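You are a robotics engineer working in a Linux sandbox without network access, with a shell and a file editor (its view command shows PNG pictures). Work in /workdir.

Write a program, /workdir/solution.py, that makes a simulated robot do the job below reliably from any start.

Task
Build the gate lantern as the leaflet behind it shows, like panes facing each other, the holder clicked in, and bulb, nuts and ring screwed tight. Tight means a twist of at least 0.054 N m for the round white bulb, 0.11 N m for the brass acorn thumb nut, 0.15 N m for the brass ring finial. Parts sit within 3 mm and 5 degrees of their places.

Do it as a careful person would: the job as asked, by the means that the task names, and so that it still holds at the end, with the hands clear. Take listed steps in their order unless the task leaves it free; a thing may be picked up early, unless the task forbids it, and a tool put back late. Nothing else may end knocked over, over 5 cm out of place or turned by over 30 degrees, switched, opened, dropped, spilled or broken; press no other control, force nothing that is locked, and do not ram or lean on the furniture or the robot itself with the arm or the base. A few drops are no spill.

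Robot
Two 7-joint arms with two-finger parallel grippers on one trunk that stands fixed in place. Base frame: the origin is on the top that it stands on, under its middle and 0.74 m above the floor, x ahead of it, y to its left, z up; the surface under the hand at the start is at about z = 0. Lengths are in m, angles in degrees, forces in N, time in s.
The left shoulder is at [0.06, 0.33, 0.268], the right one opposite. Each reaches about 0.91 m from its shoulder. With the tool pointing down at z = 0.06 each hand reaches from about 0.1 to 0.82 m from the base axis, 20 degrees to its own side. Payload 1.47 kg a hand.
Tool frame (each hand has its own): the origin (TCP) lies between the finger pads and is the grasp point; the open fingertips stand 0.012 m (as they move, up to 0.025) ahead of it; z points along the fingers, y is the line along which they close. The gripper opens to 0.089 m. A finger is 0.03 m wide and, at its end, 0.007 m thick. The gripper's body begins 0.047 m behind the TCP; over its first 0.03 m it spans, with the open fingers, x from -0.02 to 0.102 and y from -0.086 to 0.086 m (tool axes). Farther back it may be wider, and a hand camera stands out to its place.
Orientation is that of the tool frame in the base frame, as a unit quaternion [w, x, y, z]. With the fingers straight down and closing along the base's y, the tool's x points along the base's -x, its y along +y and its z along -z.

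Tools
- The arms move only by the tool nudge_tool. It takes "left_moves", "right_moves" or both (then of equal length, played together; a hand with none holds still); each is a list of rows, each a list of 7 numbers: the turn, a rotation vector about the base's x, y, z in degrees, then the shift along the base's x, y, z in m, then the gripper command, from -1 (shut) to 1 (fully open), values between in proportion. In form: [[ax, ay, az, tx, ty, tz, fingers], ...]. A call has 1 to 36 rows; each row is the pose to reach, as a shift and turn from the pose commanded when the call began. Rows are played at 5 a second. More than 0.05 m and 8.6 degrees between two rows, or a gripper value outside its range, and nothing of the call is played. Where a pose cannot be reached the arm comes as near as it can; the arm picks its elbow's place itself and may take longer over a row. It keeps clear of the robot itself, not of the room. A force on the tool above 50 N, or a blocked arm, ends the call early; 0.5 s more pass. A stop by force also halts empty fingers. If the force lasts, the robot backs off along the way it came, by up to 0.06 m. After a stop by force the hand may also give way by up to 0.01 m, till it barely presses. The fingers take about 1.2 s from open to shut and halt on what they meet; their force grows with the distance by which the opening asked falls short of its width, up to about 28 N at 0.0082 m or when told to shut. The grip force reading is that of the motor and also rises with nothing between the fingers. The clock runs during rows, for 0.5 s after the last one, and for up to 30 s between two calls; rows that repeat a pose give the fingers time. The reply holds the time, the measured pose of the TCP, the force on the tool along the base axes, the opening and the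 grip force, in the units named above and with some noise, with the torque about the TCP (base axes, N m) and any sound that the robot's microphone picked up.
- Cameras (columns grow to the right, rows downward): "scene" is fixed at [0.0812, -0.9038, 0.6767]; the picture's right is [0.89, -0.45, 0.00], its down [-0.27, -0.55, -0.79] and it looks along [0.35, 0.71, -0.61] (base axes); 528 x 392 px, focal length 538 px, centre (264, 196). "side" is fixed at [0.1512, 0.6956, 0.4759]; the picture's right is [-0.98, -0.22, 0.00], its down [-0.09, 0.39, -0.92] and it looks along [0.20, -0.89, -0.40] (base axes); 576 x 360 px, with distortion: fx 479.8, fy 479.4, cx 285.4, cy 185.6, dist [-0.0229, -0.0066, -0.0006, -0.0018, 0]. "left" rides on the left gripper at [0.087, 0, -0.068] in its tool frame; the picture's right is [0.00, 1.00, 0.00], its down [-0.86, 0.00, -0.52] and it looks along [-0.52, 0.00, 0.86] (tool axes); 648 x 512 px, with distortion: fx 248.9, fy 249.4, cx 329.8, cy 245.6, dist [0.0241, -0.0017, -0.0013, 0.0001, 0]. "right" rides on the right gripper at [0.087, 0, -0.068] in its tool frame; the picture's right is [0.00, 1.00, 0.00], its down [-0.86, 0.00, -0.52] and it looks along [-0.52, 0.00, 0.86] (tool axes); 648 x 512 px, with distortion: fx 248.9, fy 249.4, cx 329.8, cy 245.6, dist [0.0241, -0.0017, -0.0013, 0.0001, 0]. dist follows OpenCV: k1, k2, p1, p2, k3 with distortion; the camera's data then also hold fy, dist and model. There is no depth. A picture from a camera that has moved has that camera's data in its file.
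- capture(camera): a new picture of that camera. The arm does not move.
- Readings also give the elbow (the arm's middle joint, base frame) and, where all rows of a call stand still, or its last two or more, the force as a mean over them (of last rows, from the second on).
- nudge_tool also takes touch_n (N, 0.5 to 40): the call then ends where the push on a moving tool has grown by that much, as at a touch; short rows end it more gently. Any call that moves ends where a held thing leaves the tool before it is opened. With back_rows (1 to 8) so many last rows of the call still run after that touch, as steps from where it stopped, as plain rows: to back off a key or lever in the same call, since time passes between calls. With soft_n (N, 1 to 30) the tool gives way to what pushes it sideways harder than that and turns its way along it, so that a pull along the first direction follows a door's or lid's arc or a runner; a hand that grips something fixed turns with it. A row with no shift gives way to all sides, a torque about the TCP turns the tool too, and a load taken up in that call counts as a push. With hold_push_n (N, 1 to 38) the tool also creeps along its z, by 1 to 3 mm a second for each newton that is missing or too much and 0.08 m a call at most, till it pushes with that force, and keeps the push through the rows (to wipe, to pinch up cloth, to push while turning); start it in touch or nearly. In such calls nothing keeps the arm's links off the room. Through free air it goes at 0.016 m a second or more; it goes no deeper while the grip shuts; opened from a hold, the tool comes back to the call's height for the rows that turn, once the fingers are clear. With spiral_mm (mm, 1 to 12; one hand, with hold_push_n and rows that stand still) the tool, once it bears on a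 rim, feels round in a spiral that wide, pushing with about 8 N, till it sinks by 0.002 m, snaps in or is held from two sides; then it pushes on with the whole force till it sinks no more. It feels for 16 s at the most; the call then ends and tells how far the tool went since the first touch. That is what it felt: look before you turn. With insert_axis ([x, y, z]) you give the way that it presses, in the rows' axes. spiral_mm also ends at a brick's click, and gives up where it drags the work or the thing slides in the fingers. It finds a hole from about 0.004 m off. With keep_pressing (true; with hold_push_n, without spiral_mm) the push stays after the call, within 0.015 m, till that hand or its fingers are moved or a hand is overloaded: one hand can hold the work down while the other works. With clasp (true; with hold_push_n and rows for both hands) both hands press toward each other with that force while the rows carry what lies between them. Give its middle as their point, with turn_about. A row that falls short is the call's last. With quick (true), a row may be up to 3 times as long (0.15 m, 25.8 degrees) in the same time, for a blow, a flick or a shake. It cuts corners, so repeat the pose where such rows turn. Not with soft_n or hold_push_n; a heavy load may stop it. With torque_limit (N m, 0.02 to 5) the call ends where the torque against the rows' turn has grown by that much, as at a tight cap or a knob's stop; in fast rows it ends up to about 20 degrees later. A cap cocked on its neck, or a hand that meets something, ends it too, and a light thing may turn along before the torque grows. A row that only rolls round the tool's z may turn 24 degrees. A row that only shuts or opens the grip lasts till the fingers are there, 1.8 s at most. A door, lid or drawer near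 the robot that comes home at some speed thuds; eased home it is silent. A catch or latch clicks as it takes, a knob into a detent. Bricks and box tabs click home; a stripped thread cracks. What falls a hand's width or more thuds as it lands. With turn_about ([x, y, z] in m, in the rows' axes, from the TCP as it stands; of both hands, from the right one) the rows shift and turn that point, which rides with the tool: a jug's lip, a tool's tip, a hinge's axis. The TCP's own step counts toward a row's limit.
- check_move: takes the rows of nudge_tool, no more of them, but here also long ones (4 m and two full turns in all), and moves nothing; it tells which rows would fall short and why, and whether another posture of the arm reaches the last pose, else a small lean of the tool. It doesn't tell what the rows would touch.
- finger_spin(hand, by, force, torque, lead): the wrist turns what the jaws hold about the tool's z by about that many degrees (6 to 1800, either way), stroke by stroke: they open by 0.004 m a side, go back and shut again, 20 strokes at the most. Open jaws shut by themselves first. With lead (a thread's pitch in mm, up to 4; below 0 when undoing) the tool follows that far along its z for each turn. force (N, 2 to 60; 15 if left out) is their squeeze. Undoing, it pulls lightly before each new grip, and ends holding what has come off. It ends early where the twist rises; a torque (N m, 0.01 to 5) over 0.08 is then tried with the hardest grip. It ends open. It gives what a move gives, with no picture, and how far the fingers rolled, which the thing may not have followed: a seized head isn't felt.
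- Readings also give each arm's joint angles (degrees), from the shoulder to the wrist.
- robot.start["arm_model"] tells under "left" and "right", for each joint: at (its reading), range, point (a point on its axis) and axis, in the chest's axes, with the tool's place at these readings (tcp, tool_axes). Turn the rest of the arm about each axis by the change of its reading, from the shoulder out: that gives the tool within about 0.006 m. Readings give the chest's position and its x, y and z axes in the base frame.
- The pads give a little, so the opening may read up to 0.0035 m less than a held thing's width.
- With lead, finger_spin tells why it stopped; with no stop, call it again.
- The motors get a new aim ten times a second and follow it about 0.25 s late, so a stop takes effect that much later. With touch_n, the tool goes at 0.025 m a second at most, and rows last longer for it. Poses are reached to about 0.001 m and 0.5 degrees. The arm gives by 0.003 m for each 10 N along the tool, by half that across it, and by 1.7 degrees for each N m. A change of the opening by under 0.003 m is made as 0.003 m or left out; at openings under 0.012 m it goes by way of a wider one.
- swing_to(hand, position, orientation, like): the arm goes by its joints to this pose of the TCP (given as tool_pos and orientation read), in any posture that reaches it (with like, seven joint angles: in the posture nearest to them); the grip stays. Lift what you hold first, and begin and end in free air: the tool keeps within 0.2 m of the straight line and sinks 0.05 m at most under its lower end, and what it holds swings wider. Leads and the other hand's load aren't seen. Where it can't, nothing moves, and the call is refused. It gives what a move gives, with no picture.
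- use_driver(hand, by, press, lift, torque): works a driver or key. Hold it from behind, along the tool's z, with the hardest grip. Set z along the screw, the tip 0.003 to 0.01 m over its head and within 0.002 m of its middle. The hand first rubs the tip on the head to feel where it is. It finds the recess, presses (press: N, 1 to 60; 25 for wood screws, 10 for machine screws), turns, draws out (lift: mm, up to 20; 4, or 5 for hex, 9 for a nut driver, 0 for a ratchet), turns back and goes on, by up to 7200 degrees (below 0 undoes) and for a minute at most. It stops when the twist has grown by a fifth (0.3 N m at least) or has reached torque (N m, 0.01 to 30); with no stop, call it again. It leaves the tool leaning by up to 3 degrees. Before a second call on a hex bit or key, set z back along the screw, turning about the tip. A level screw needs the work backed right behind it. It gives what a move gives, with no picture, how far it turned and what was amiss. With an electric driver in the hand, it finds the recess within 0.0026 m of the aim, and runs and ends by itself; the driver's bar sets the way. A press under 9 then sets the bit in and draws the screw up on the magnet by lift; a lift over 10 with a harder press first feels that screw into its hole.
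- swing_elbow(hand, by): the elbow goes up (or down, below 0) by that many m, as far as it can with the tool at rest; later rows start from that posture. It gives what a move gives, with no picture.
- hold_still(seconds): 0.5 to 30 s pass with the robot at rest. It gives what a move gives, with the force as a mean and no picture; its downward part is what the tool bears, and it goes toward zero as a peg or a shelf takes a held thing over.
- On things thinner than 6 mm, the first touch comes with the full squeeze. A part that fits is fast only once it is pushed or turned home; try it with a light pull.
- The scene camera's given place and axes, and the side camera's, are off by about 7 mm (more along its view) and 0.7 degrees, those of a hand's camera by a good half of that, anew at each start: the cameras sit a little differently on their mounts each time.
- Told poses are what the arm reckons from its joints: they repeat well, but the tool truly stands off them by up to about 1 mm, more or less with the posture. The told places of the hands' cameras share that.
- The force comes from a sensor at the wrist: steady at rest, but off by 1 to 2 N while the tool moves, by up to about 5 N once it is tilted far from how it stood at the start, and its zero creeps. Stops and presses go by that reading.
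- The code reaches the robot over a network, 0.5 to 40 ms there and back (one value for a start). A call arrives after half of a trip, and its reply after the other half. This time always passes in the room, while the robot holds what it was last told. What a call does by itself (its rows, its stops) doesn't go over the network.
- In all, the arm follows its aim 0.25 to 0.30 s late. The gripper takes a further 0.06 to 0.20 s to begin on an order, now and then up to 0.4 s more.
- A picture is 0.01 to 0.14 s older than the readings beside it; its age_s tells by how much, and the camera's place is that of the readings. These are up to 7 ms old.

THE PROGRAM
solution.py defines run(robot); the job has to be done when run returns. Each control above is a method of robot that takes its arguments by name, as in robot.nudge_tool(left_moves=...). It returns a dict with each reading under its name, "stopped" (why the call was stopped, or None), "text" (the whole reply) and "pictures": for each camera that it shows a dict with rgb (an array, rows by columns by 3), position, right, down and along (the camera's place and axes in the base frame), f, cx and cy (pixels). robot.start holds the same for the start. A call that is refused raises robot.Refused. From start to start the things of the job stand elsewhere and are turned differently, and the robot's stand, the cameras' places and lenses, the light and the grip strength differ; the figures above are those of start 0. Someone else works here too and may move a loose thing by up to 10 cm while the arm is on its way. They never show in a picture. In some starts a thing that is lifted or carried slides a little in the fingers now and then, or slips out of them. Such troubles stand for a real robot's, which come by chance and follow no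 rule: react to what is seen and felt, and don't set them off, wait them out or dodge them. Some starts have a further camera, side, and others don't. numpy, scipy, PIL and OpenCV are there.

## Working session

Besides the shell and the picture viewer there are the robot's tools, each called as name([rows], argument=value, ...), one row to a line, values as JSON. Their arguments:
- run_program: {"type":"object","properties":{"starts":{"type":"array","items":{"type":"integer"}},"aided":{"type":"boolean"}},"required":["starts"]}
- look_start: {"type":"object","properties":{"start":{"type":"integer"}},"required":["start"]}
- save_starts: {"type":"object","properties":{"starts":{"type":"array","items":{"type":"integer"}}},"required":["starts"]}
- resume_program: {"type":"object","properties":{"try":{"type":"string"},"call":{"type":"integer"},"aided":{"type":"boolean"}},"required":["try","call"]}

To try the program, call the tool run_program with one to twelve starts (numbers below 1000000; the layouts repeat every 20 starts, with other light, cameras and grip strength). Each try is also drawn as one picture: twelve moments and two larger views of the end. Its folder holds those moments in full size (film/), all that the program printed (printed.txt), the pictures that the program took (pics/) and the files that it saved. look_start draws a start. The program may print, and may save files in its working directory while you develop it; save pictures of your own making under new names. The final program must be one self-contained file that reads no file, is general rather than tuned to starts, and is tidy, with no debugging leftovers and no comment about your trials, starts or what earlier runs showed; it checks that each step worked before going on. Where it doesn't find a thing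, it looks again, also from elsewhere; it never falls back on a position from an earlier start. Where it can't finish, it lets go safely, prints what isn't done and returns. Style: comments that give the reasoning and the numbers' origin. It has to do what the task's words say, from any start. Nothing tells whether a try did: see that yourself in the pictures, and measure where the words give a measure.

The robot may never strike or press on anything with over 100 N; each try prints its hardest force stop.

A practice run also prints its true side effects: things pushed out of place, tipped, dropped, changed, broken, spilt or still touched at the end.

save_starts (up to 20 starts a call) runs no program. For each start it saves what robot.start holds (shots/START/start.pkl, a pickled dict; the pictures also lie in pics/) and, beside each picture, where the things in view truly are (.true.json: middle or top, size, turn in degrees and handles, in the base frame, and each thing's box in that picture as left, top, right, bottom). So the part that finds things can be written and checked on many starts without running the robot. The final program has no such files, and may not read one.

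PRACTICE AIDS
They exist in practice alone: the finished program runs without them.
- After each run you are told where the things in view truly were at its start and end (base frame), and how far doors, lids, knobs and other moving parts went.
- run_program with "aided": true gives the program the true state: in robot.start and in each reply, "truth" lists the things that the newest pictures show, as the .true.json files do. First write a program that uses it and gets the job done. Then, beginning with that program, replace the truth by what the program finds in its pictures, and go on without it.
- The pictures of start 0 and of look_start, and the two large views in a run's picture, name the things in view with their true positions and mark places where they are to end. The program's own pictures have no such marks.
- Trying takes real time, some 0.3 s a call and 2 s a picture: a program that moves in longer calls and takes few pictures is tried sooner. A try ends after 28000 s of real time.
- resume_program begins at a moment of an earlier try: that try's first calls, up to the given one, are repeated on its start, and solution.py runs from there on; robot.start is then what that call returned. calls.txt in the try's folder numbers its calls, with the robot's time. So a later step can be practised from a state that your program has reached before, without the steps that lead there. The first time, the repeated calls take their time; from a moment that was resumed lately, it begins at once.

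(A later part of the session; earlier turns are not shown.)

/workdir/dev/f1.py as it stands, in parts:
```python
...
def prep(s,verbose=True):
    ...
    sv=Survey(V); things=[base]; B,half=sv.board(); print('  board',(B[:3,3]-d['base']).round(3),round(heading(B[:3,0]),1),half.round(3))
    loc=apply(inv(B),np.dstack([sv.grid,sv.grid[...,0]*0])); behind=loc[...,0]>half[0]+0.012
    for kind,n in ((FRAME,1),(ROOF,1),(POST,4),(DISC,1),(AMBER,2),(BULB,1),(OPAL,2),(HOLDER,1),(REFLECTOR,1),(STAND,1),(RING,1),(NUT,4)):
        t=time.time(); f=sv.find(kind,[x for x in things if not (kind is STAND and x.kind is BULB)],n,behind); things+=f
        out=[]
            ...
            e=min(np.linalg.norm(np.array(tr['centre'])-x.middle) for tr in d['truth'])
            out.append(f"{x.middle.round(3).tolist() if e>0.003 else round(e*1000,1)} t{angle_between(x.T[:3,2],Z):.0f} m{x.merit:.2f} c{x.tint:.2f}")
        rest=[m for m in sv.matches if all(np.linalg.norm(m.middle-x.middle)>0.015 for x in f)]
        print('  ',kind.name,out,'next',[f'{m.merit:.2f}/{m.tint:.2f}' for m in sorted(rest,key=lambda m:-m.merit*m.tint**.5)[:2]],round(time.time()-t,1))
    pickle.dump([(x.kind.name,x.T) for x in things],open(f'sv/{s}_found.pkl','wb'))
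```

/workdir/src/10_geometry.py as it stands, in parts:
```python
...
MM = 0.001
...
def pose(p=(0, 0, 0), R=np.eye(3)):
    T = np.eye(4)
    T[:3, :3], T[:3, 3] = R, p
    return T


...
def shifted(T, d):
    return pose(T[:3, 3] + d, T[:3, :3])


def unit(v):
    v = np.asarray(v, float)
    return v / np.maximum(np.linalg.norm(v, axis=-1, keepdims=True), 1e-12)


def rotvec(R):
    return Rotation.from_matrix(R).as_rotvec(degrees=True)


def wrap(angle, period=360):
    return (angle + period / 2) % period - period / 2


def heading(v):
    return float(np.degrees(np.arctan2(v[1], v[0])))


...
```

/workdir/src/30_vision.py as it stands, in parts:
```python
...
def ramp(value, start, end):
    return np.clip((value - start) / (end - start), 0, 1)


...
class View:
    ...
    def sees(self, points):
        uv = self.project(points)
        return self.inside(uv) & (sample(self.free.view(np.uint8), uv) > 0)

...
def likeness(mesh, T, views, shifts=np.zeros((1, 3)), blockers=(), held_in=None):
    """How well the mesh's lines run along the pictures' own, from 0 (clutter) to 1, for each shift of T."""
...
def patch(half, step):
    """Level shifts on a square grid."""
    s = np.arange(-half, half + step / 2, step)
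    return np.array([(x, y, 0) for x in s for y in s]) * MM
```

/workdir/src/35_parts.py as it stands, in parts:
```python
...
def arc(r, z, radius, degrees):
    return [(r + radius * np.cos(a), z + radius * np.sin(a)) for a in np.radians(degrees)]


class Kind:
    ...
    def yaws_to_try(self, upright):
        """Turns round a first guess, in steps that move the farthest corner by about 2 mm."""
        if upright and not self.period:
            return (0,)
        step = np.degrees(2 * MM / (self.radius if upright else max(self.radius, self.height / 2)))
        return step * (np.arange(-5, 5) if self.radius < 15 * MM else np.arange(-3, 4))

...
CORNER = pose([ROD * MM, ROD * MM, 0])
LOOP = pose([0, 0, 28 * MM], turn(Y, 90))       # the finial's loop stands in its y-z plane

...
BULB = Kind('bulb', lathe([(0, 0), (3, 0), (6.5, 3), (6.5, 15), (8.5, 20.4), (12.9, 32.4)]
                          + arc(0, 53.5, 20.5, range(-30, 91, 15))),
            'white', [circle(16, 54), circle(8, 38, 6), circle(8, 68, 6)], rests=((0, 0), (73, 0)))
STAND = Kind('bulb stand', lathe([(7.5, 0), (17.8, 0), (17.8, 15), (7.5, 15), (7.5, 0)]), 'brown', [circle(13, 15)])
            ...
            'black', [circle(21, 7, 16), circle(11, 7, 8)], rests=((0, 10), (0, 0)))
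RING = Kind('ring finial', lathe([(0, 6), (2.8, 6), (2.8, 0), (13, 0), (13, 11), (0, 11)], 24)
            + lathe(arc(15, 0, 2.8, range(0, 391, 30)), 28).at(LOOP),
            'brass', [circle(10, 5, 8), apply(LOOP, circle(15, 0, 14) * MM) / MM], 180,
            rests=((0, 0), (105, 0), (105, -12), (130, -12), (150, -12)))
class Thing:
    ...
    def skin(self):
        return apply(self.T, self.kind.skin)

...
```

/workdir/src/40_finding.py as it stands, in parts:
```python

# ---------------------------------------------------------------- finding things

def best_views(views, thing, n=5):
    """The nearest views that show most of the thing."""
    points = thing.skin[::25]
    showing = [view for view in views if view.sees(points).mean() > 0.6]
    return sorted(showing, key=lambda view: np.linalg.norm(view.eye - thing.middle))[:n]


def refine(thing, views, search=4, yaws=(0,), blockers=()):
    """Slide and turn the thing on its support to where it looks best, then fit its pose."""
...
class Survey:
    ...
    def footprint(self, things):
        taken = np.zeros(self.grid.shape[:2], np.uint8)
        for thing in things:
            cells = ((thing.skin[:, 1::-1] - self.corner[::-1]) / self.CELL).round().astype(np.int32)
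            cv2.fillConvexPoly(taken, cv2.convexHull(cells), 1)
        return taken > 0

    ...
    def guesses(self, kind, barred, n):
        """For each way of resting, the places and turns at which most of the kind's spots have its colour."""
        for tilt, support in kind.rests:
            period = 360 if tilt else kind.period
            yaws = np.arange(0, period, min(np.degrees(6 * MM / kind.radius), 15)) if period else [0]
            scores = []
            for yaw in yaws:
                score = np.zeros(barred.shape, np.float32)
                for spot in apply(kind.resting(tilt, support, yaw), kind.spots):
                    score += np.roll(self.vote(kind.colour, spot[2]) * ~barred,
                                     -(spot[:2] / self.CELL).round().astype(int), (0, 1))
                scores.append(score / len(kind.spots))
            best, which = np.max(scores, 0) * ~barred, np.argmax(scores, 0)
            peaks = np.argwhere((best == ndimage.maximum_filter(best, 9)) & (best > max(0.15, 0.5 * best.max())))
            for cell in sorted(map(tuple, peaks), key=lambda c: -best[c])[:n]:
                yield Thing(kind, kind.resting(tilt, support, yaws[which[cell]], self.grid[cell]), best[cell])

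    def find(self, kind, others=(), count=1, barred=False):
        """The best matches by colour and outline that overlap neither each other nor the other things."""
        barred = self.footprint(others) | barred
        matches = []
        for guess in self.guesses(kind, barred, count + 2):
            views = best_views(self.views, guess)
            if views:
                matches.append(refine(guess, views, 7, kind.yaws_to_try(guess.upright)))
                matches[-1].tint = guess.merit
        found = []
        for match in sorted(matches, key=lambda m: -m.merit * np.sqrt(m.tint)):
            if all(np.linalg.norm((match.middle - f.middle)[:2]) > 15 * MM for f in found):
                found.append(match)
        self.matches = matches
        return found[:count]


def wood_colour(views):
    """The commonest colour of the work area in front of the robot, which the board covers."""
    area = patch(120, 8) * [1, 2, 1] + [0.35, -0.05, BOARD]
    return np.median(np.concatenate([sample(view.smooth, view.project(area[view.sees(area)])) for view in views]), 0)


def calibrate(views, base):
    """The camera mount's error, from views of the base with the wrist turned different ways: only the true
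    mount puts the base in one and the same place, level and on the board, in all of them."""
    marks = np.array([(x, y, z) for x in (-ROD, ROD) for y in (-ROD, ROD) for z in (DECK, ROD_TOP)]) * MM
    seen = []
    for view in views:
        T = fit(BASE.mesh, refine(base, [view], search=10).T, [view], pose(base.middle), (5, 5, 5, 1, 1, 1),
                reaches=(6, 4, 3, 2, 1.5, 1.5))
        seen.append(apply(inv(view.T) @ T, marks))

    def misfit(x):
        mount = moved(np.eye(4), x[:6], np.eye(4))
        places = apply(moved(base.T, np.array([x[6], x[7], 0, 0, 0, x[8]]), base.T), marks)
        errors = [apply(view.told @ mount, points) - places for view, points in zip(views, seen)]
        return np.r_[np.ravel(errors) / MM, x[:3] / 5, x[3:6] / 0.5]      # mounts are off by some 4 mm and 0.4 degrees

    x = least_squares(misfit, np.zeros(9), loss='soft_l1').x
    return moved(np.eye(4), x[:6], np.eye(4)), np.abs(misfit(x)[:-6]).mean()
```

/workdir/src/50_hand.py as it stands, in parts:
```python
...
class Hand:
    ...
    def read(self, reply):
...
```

```bash
cd /workdir && python - <<'E'
p='/workdir/src/40_finding.py'; s=open(p).read()
a=s.index("    def find(self, kind"); b=s.index("def wood_colour")
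s=s[:a]+'''    def find(self, kind, count=1, others=(), barred=False):
        """The best matches by colour and outline that overlap neither each other nor the other things."""
        guesses = list(self.guesses(kind, self.footprint(others) | barred, count + 7))
        rough = [likeness(kind.mesh, guess.T, best_views(self.views, guess, 3), patch(6, 1.5)).max() for guess in guesses]
        matches = []
        for i in np.argsort([-(0.2 + look) * guess.merit for look, guess in zip(rough, guesses)])[:count + 4]:
            views = best_views(self.views, guesses[i])
            match = refine(guesses[i], views, 7, kind.yaws_to_try(guesses[i].upright))
            match.merit *= ramp(guesses[i].merit, -0.3, 0.6)
            matches.append(match)
        found = []
        for match in sorted(matches, key=lambda m: -m.merit):
            if all(np.linalg.norm((match.middle - other.middle)[:2]) > 15 * MM for other in found):
                found.append(match)
        self.matches = matches
        return [match for match in found[:count] if match.merit > LIKE]


'''+s[b:]
s=s.replace('''# ---------------------------------------------------------------- finding things
''','''# ---------------------------------------------------------------- finding things

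LIKE = 0.33     # outlines that fit reach a likeness of 0.45 to 0.8, chance matches seldom 0.3

''')
s=s.replace("(best > max(0.15, 0.5 * best.max()))","(best > max(0.15, 0.35 * best.max()))")
open(p,'w').write(s)
p='/workdir/src/35_parts.py'; s=open(p).read()
s=s.replace("(2.8, 6), (2.8, 0), (13, 0), (13, 11), (0, 11)]","(3, 6), (3, 0), (12.9, 0), (12.9, 11), (0, 11)]").replace("arc(15, 0, 2.8,","arc(14.5, 0, 2.7,").replace("[0, 0, 28 * MM]","[0, 0, 27.3 * MM]")
open(p,'w').write(s)
p='/workdir/dev/f1.py'; s=open(p).read()
s=s.replace("sv.find(kind,[x for x in things if not (kind is STAND and x.kind is BULB)],n,behind)","sv.find(kind,n,[x for x in things if not (kind is STAND and x.kind is BULB)],off|(behind if kind is not RING else False))")
s=s.replace("behind=loc[...,0]>half[0]+0.012","behind=loc[...,0]>half[0]+0.0; off=(np.abs(loc[...,:2])>half+0.05).any(-1)")
s=s.replace(" c{x.tint:.2f}","").replace("/{m.tint:.2f}","").replace("-m.merit*m.tint**.5","-m.merit")
s=s.replace("print('  ',kind.name,out,","if len(f)<n or min(x.merit for x in f)<0.55 or any(m.merit>0.3 for m in rest): print('  ',kind.name,out,")
open(p,'w').write(s)
E
cd dev; (python f1.py 0 6 7 8 9 > o1.txt &  python f1.py 11 14 16 17 > o2.txt; wait); cat o1.txt o2.txt | grep -v "left\|right"
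```

```text
0 base [ 0.3509 -0.1517  0.012 ] 1.3 0.57 6.8
  base [ 0.2  0.4 12. ] 0.72
  board [0.021 0.001 0.012] 0.3 [0.159 0.359]
   top frame ['1.1 t0 m0.66'] next ['0.41', '0.35'] 2.3
   roof ['[0.476, -0.364, 0.041] t0 m0.51'] next [] 0.5
   bulb stand ['[0.414, -0.024, 0.02] t0 m0.42'] next ['0.13', '0.12'] 0.4
   ring finial ['[0.521, -0.469, 0.02] t108 m0.46'] next ['0.28', '0.25'] 2.4
6 base [ 0.3551 -0.0988  0.012 ] 0.1 0.57 9.3
  base [ 0.4  1.  12. ] 0.72
  board [0.021 0.    0.012] 0.0 [0.159 0.359]
   top frame ['1.1 t0 m0.75'] next ['0.42', '0.13'] 2.1
   roof ['[0.471, -0.271, 0.041] t0 m0.46'] next [] 0.5
   bulb ['0.4 t73 m0.77'] next ['0.43', '0.42'] 1.7
   opal pane ['1.1 t0 m0.81', '0.8 t0 m0.62'] next ['0.37', '0.35'] 1.0
   ring finial ['[0.407, -0.472, 0.015] t126 m0.50'] next ['0.26', '0.23'] 2.3
7 base [0.3441 0.0471 0.012 ] -0.3 0.48 9.1
  base [-0.9 -0.1 12. ] 0.72
  board [ 0.02  -0.001  0.012] 0.0 [0.158 0.358]
   top frame ['0.8 t0 m0.76'] next ['0.44', '0.39'] 2.6
   roof ['[0.47, -0.121, 0.041] t0 m0.45'] next [] 0.5
   bulb ['1.5 t73 m0.82'] next ['0.44', '0.40'] 1.6
   opal pane ['1.5 t0 m0.70', '0.9 t0 m0.56'] next ['0.39', '0.17'] 0.8
   ring finial ['[0.532, -0.259, 0.015] t128 m0.48'] next ['0.31', '0.25'] 2.3
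8 base [0.2989 0.0439 0.012 ] -0.1 0.62 4.3
  base [-0.   1.1 12. ] 0.72
  board [ 0.021 -0.     0.012] 0.0 [0.159 0.359]
   top frame ['1.8 t0 m0.70'] next ['0.41', '0.14'] 2.6
   roof ['[0.419, -0.121, 0.041] t0 m0.48'] next [] 0.6
   amber pane ['0.5 t0 m0.74', '[0.208, 0.342, 0.056] t0 m0.46'] next [] 0.6
   opal pane ['1.4 t0 m0.66', '1.9 t0 m0.55'] next ['0.34', '0.19'] 0.9
   lamp holder ['1.9 t0 m0.50'] next ['0.20', '0.15'] 0.7
   bulb stand [] next ['0.30', '0.16'] 0.3
   ring finial ['[0.448, -0.292, 0.02] t104 m0.52'] next ['0.21'] 2.3
9 base [ 0.3521 -0.0539  0.012 ] 90.2 0.64 3.9
  base [ 0.4  0.5 12. ] 0.67
  board [ 0.02  -0.     0.012] 0.2 [0.159 0.357]
   top frame ['1.1 t0 m0.67'] next ['0.47', '0.13'] 2.1
   roof ['[0.471, -0.221, 0.041] t0 m0.44'] next [] 0.5
   post ['1.4 t0 m0.60', '0.5 t0 m0.57', '1.2 t0 m0.55', '1.4 t0 m0.48'] next ['0.08', '0.01'] 2.5
   amber pane ['[0.259, 0.242, 0.056] t0 m0.59', '1.2 t0 m0.54'] next [] 0.5
   bulb ['0.6 t0 m0.52'] next ['0.14', '0.13'] 1.3
   opal pane ['0.6 t0 m0.63', '1.5 t0 m0.42'] next ['0.28', '0.28'] 0.9
   lamp holder ['1.3 t0 m0.46'] next ['0.17', '0.13'] 0.8
   bulb stand [] next ['0.29', '0.13'] 0.3
   ring finial ['[0.377, -0.434, 0.008] t103 m0.42'] next ['0.23', '0.20'] 1.9
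   nut ['[0.246, -0.344, 0.02] t0 m0.69', '1.1 t0 m0.60', '[0.245, -0.289, 0.021] t0 m0.55', '1.1 t0 m0.53'] next ['0.15', '0.13'] 0.2
11 base [ 0.35   -0.0561  0.012 ] 0.3 0.7 6.7
  base [ 0.   0.1 12. ] 0.67
  board [ 0.019 -0.     0.012] -0.2 [0.16  0.359]
   top frame ['0.6 t0 m0.61'] next ['0.37', '0.15'] 2.3
   roof ['[0.471, -0.223, 0.041] t0 m0.44'] next [] 0.5
   post ['1.4 t0 m0.55', '2.4 t0 m0.54', '2.1 t0 m0.54', '2.5 t0 m0.47'] next ['0.07', '0.01'] 2.5
   bulb ['2.3 t73 m0.52'] next ['0.38', '0.34'] 1.8
   opal pane ['[0.463, 0.241, 0.056] t0 m0.66', '1.0 t0 m0.52'] next ['0.26', '0.09'] 1.0
   reflector ['0.7 t0 m0.45'] next ['0.07', '0.04'] 0.4
   bulb stand ['[0.414, 0.075, 0.02] t0 m0.44'] next ['0.12', '0.11'] 0.4
   ring finial ['[0.41, -0.434, 0.01] t104 m0.41'] next ['0.24', '0.16'] 2.3
   nut ['0.9 t0 m0.63', '0.9 t0 m0.57', '[0.246, -0.291, 0.021] t0 m0.52', '[0.266, -0.352, 0.02] t0 m0.49'] next ['0.18', '0.16'] 0.2
14 base [0.3529 0.0441 0.012 ] 0.1 0.62 9.0
  base [-0.1  0.4 12. ] 0.7
  board [0.02  0.001 0.012] 0.0 [0.158 0.36 ]
   top frame ['0.6 t0 m0.62'] next ['0.42', '0.16'] 2.1
   roof ['[0.47, -0.119, 0.041] t0 m0.48'] next [] 0.5
   amber pane ['2.5 t0 m0.63', '[0.259, 0.338, 0.056] t0 m0.42'] next [] 0.6
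   bulb ['0.6 t0 m0.55'] next ['0.17', '0.14'] 1.7
   opal pane ['1.9 t0 m0.69', '[0.328, 0.347, 0.056] t0 m0.46'] next ['0.25', '0.23'] 1.0
   lamp holder ['1.1 t0 m0.48'] next ['0.24', '0.15'] 0.7
   bulb stand ['[0.415, 0.175, 0.02] t0 m0.35'] next ['0.14', '0.13'] 0.3
   nut ['2.3 t0 m0.56', '2.9 t0 m0.55', '[0.226, -0.236, 0.02] t0 m0.53', '[0.247, -0.187, 0.02] t0 m0.52'] next ['0.26', '0.19'] 0.2
16 base [ 0.3471 -0.0511  0.012 ] 0.0 0.62 11.0
  base [ 0.1  0.  12. ] 0.72
  board [ 0.02  -0.     0.012] 0.0 [0.158 0.359]
   top frame ['1.1 t0 m0.76'] next ['0.44', '0.13'] 2.2
   roof ['[0.475, -0.25, 0.041] t0 m0.42'] next [] 0.5
   bulb stand ['[0.414, 0.076, 0.02] t0 m0.37'] next ['0.13', '0.09'] 0.3
17 base [ 0.2975 -0.1509  0.012 ] -0.1 0.54 5.6
  base [-0.2  0.  12. ] 0.75
  board [0.021 0.001 0.012] 0.0 [0.159 0.358]
   top frame ['0.8 t0 m0.70'] next ['0.41', '0.13'] 2.2
   roof ['[0.421, -0.321, 0.041] t0 m0.46'] next [] 0.5
   bulb stand ['[0.365, -0.025, 0.02] t0 m0.34'] next ['0.13', '0.08'] 0.3
   ring finial ['[0.45, -0.493, 0.021] t105 m0.54'] next [] 2.8
```

```bash
cd /workdir/dev; cat o1.txt o2.txt | grep "left\|right\|^[0-9]"; cat > f4.py <<'E'
from f1 import *
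for s in map(int,sys.argv[1:]):
    d,V,base=prep(s,False)
    for v,sh in zip(V,d['shots']):
        if v.sees(base.skin[::20]).mean()<0.5: continue
        b=refine(base,[v],6,(-2,-1,0,1,2))
        print(s,sh['hand'],sh['tag'],((b.T[:3,3]-base.T[:3,3])*1000).round(1),round(wrap(heading(b.T[:3,0]),90),2),round(b.merit,2),sh['pic'].get('age_s'),((v.tool[:3,3]-sh['T'][:3,3])*1000).round(1),rotvec(v.tool[:3,:3]@sh['T'][:3,:3].T).round(2))
E
python f4.py 9 14
```

```text
0 base [ 0.3509 -0.1517  0.012 ] 1.3 0.57 6.8
   left [-1.08  1.35  3.86] [ 0.37 -0.02  0.02] 0.2
   right [-0.15  2.63 -0.46] [-0.28  0.06  0.04] 0.14
6 base [ 0.3551 -0.0988  0.012 ] 0.1 0.57 9.3
   left [ 0.09 -2.52  5.33] [-0.16  0.29  0.15] 0.17
   right [2.08 2.41 8.98] [ 0.06 -0.01 -0.04] 0.16
7 base [0.3441 0.0471 0.012 ] -0.3 0.48 9.1
   left [-4.   -2.81  2.87] [ 0.56 -0.03  0.04] 0.12
   right [3.26 2.25 3.73] [-0.1  -0.45 -0.29] 0.11
8 base [0.2989 0.0439 0.012 ] -0.1 0.62 4.3
   left [-2.02 -1.71  0.83] [-0.2  -0.05  0.  ] 0.13
   right [-2.89  1.8  -1.78] [0.04 0.23 0.17] 0.13
9 base [ 0.3521 -0.0539  0.012 ] 90.2 0.64 3.9
   left [-1.91 -0.4  -2.57] [-0.32  0.61  0.31] 0.18
   right [-2.8  -0.92 -0.66] [-0.22  0.11  0.1 ] 0.17
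11 base [ 0.35   -0.0561  0.012 ] 0.3 0.7 6.7
   left [3.66 0.47 6.65] [ 0.01  0.02 -0.06] 0.43
   right [-0.27  0.65 -1.05] [-0.01 -0.05 -0.02] 0.22
14 base [0.3529 0.0441 0.012 ] 0.1 0.62 9.0
   left [-3.05 -0.83 -2.54] [-0.46 -0.48 -0.17] 0.41
   right [ 1.29 -0.13  5.5 ] [-0.02 -0.14 -0.12] 0.16
16 base [ 0.3471 -0.0511  0.012 ] 0.0 0.62 11.0
   left [ 0.44 -0.78 -4.96] [0.06 0.15 0.07] 0.09
   right [2.11 2.43 6.2 ] [0.54 0.06 0.  ] 0.12
17 base [ 0.2975 -0.1509  0.012 ] -0.1 0.54 5.6
   left [-3.24 -0.99 -3.39] [ 0.14 -0.01  0.05] 0.11
   right [2.45 3.12 6.41] [ 0.19 -0.12 -0.11] 0.12
9 right survey [ 1.4 -0.1 -0. ] -0.18 0.75 0.039 [-0.1  0.3 -0.3] [-0.01 -0.19 -0.  ]
9 right survey [ 0.3  0.2 -0. ] -0.17 0.78 0.048 [-0.   0.1 -0. ] [ 0.02 -0.1   0.1 ]
9 right survey [0.  0.8 0. ] -0.11 0.85 0.025 [ 0.4  0.5 -0.3] [ 0.01 -0.04  0.06]
9 right survey [-0.3  0.4  0. ] -0.1 0.78 0.046 [ 0.1  0.3 -0.2] [-0.   -0.16  0.06]
9 right cal [-0.   0.3 -0. ] -0.09 0.78 0.043 [ 0.2  0.8 -0. ] [-0.13 -0.05  0.01]
9 right cal [-0.1  0.3 -0. ] -0.19 0.78 0.031 [-0.1  0.5 -0.5] [-0.08 -0.12  0.01]
9 right cal [0.  0.2 0. ] -0.17 0.78 0.019 [ 0.6  0.2 -0.2] [0.07 0.01 0.02]
9 right cal [-0.2  0.3  0. ] -0.21 0.78 0.039 [0.4 0.6 0. ] [0.07 0.08 0.05]
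9 left survey [ 0.2 -1.3 -0. ] 0.06 0.67 0.042 [-0.  -1.3 -0.6] [-0.09 -0.24  0.04]
9 left survey [ 0.8 -2.5 -0. ] -0.01 0.67 0.017 [ 0.2 -1.  -1.1] [-0.06 -0.12  0.06]
9 left cal [ 0.2 -0.7 -0. ] 0.16 0.59 0.042 [ 0.5 -1.2 -0.6] [0.11 0.04 0.02]
9 left cal [ 0.4 -0.9 -0. ] 0.21 0.64 0.03 [ 0.5 -1.  -0.7] [-0.12 -0.09 -0.06]
9 left cal [ 0.1 -1.1 -0. ] 0.13 0.61 0.041 [-0.  -1.  -0.7] [-0.01 -0.18  0.13]
9 left cal [ 0.4 -1.   0. ] 0.2 0.56 0.029 [ 0.4 -1.5 -0.6] [ 0.14 -0.09  0.11]
14 right survey [-0.5 -0.6 -0. ] 0.03 0.76 0.035 [-0.7  0.  -0.3] [ 0.01 -0.19  0.04]
14 right survey [ 0.1 -0.1 -0. ] 0.12 0.84 0.025 [-0.7  0.1 -0.4] [ 0.09 -0.17 -0.03]
14 right cal [-0.2  0.1 -0. ] 0.22 0.8 0.044 [-0.5  0.4 -0.6] [-0.07 -0.06 -0.02]
14 right cal [-0.1 -0.   0. ] 0.12 0.8 0.029 [-0.8  0.  -0.1] [ 0.07 -0.22 -0.06]
14 right cal [0.1 0.1 0. ] 0.06 0.79 0.025 [-0.4 -0.2 -0.3] [ 0.2  -0.05 -0.11]
14 right cal [-0.1 -0.2  0. ] 0.1 0.79 0.043 [-0.3  0.   0.2] [ 0.08  0.09 -0.02]
14 left survey [ 2.7  5.  -0. ] 0.36 0.63 0.041 [ 0.4  0.9 -1.1] [ 0.04 -0.21 -0.1 ]
14 left survey [ 2.6  5.  -0. ] -0.03 0.64 0.031 [ 0.1  0.8 -0.7] [ 0.01 -0.11  0.03]
14 left survey [ 4.7  2.1 -0. ] 0.55 0.67 0.05 [ 0.5  1.  -0.7] [-0.01 -0.05 -0.04]
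14 left survey [ 3.2  2.3 -0. ] 1.3 0.68 0.035 [ 0.5  1.  -0.9] [-0.01 -0.18 -0.04]
14 left cal [ 1.  -0.3 -0. ] 0.15 0.68 0.027 [ 0.9  0.9 -0.5] [-0.    0.07 -0.01]
14 left cal [ 1.2  0.3 -0. ] -0.03 0.67 0.022 [ 0.5  1.3 -0.5] [-0.15 -0.1  -0.04]
14 left cal [1.1 0.3 0. ] -0.03 0.64 0.051 [ 0.3  1.  -0.7] [ 0.08 -0.07  0.01]
14 left cal [ 0.5  0.8 -0. ] 0.22 0.66 0.047 [ 0.5  0.6 -0.7] [ 0.16 -0.05  0.06]
```

```bash
cd /workdir && python - <<'E'
p='/workdir/src/40_finding.py'; s=open(p).read()
s=s.replace('''        T = fit(BASE.mesh, refine(base, [view], search=10).T, [view], pose(base.middle), (5, 5, 5, 1, 1, 1),
                reaches=(6, 4, 3, 2, 1.5, 1.5))
''','''        sight = unit(base.middle - view.eye)
        starts = [shifted(base.T, sight * depth * MM) for depth in range(-12, 13, 3)]
        fits = [fit(BASE.mesh, refine(Thing(BASE, T), [view], 12).T, [view], pose(base.middle), (3, 3, 3, 1, 1, 1))
                for T in starts]
        T = max(fits, key=lambda T: likeness(BASE.mesh, T, [view])[0])
''')
s=s.replace("        starts = [","        starts = [",1)
open(p,'w').write(s)
E
cd dev; cat > f5.py <<'E'
from f1 import *
for s in map(int,sys.argv[1:]):
    t=time.time(); d,V,base=prep(s,True); true=(d['base']/0.005).round()*0.005
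    for h in ('left','right'):
        e=[];o=[]
        for v,sh in zip(V,d['shots']):
            if sh['hand']!=h or sh['tag']!='cal': continue
            b=refine(base,[v],6); e.append((b.T[:3,3]-true)[:2]*1000); o.append((v.tool[:3,3]-sh['T'][:3,3])*1000)
        e=np.array(e);o=np.array(o)
        print('      ',h,'cam err',e.mean(0).round(2),e.std(0).round(2),'offset',o.mean(0).round(2),o.std(0).round(2),'reading err',(e-o[:,:2]).mean(0).round(2),(e-o[:,:2]).std(0).round(2))
    print(time.time()-t)
E
(python f5.py 0 6 7 8 9 > o1.txt &  python f5.py 11 14 16 17 > o2.txt; wait); cat o1.txt o2.txt
```

```text
0 base [ 0.3509 -0.1517  0.012 ] 1.3 0.57 11.2
   left [-1.03  1.34  3.79] [ 0.36 -0.03  0.01] 0.2
   right [-0.15  2.83 -0.53] [-0.24  0.06  0.04] 0.14
       left cam err [-0.52 -0.34] [0.15 0.21] offset [-0.98 -0.21 -0.51] [0.26 0.29 0.09] reading err [ 0.46 -0.13] [0.36 0.23]
       right cam err [0.57 0.67] [0.04 0.03] offset [ 0.59 -0.4  -0.07] [0.26 0.28 0.23] reading err [-0.02  1.07] [0.28 0.27]
37.583200454711914
6 base [ 0.3551 -0.0988  0.012 ] 0.1 0.57 9.2
   left [ 0.19 -3.05  5.44] [-0.26  0.27  0.14] 0.14
   right [2.13 2.13 9.22] [ 0.02 -0.01 -0.04] 0.11
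       left cam err [0.43 0.83] [0.17 0.02] offset [ 0.67  0.52 -0.62] [0.33 0.32 0.26] reading err [-0.24  0.32] [0.34 0.32]
       right cam err [0.19 0.5 ] [0.08 0.18] offset [-0.21  0.01 -0.14] [0.17 0.29 0.08] reading err [0.4  0.49] [0.24 0.23]
26.599820613861084
7 base [0.3441 0.0471 0.012 ] -0.3 0.48 8.8
   left [-4.07 -2.93  2.88] [ 0.53 -0.02  0.04] 0.11
   right [3.14 2.39 3.71] [-0.07 -0.42 -0.28] 0.13
       left cam err [-0.58 -0.85] [0.15 0.06] offset [-0.28 -1.09 -0.63] [0.19 0.24 0.17] reading err [-0.29  0.24] [0.15 0.22]
       right cam err [0.13 0.21] [0.05 0.03] offset [ 0.41  0.3  -0.26] [0.13 0.23 0.08] reading err [-0.28 -0.09] [0.16 0.21]
25.166767120361328
8 base [0.2989 0.0439 0.012 ] -0.1 0.62 5.4
   left [-2.05 -1.52  0.72] [-0.17 -0.05  0.  ] 0.1
   right [-2.83  1.83 -1.78] [0.04 0.22 0.16] 0.12
       left cam err [0.1  1.44] [0.04 0.11] offset [ 0.73  0.67 -0.8 ] [0.27 0.33 0.05] reading err [-0.63  0.76] [0.28 0.31]
       right cam err [-0.55 -0.27] [0.15 0.1 ] offset [-0.56 -0.1   0.07] [0.29 0.27 0.09] reading err [ 0.01 -0.17] [0.27 0.24]
10.716421127319336
9 base [ 0.3521 -0.0539  0.012 ] 90.2 0.64 2.6
   left [ 0.27  2.46 -7.61] [-0.25 -0.07 -0.05] 0.1
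   right [-2.74 -0.89 -0.66] [-0.21  0.1   0.1 ] 0.16
       left cam err [ 0.66 -0.34] [0.15 0.06] offset [ 0.34 -1.17 -0.64] [0.2  0.23 0.02] reading err [0.32 0.83] [0.19 0.23]
       right cam err [0.35 0.79] [0.07 0.03] offset [ 0.28  0.53 -0.17] [0.27 0.22 0.21] reading err [0.07 0.26] [0.27 0.2 ]
8.030830383300781
11 base [ 0.35   -0.0561  0.012 ] 0.3 0.7 5.2
   left [ 3.61 -0.23  8.04] [-0.01 -0.06 -0.11] 0.14
   right [-0.27  0.62 -1.05] [-0.02 -0.05 -0.02] 0.24
       left cam err [ 0.35 -1.29] [0.16 0.15] offset [ 0.39 -0.84 -0.59] [0.17 0.27 0.07] reading err [-0.05 -0.45] [0.28 0.14]
       right cam err [-0.01  0.19] [0.07 0.07] offset [ 0.08  0.24 -0.34] [0.23 0.23 0.28] reading err [-0.09 -0.04] [0.21 0.27]
15.506229162216187
14 base [0.3529 0.0441 0.012 ] 0.1 0.62 10.3
   left [-4.95  3.17 -7.73] [-0.13  0.15  0.16] 0.13
   right [ 1.24 -0.29  5.54] [-0.05 -0.14 -0.12] 0.18
       left cam err [1.02 0.77] [0.05 0.07] offset [ 0.56  0.95 -0.6 ] [0.21 0.25 0.13] reading err [ 0.46 -0.19] [0.23 0.28]
       right cam err [-0.2   0.37] [0.1 0.1] offset [-0.49  0.04 -0.19] [0.2  0.21 0.28] reading err [0.29 0.33] [0.22 0.22]
31.35551643371582
16 base [ 0.3471 -0.0511  0.012 ] 0.0 0.62 6.1
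   left [ 0.46 -0.73 -5.01] [0.07 0.14 0.07] 0.11
   right [2.12 2.42 6.13] [0.52 0.06 0.  ] 0.14
       left cam err [ 0.5  -0.87] [0.1  0.06] offset [ 0.76 -0.72 -0.67] [0.24 0.26 0.11] reading err [-0.26 -0.15] [0.22 0.26]
       right cam err [-0.5   0.78] [0.13 0.09] offset [ 0.01  0.43 -0.33] [0.23 0.33 0.09] reading err [-0.51  0.35] [0.16 0.32]
26.974061489105225
17 base [ 0.2975 -0.1509  0.012 ] -0.1 0.54 5.7
   left [-3.21 -0.9  -3.45] [ 0.15 -0.02  0.05] 0.11
   right [2.42 2.99 6.48] [ 0.17 -0.11 -0.11] 0.12
       left cam err [0.27 0.11] [0.13 0.06] offset [-0.74 -0.1  -0.47] [0.27 0.23 0.18] reading err [1.01 0.21] [0.16 0.29]
       right cam err [-0.3  -0.07] [0.06 0.08] offset [ 0.37 -0.07 -0.12] [0.29 0.12 0.21] reading err [-0.67  0.  ] [0.26 0.15]
20.7007098197937
```

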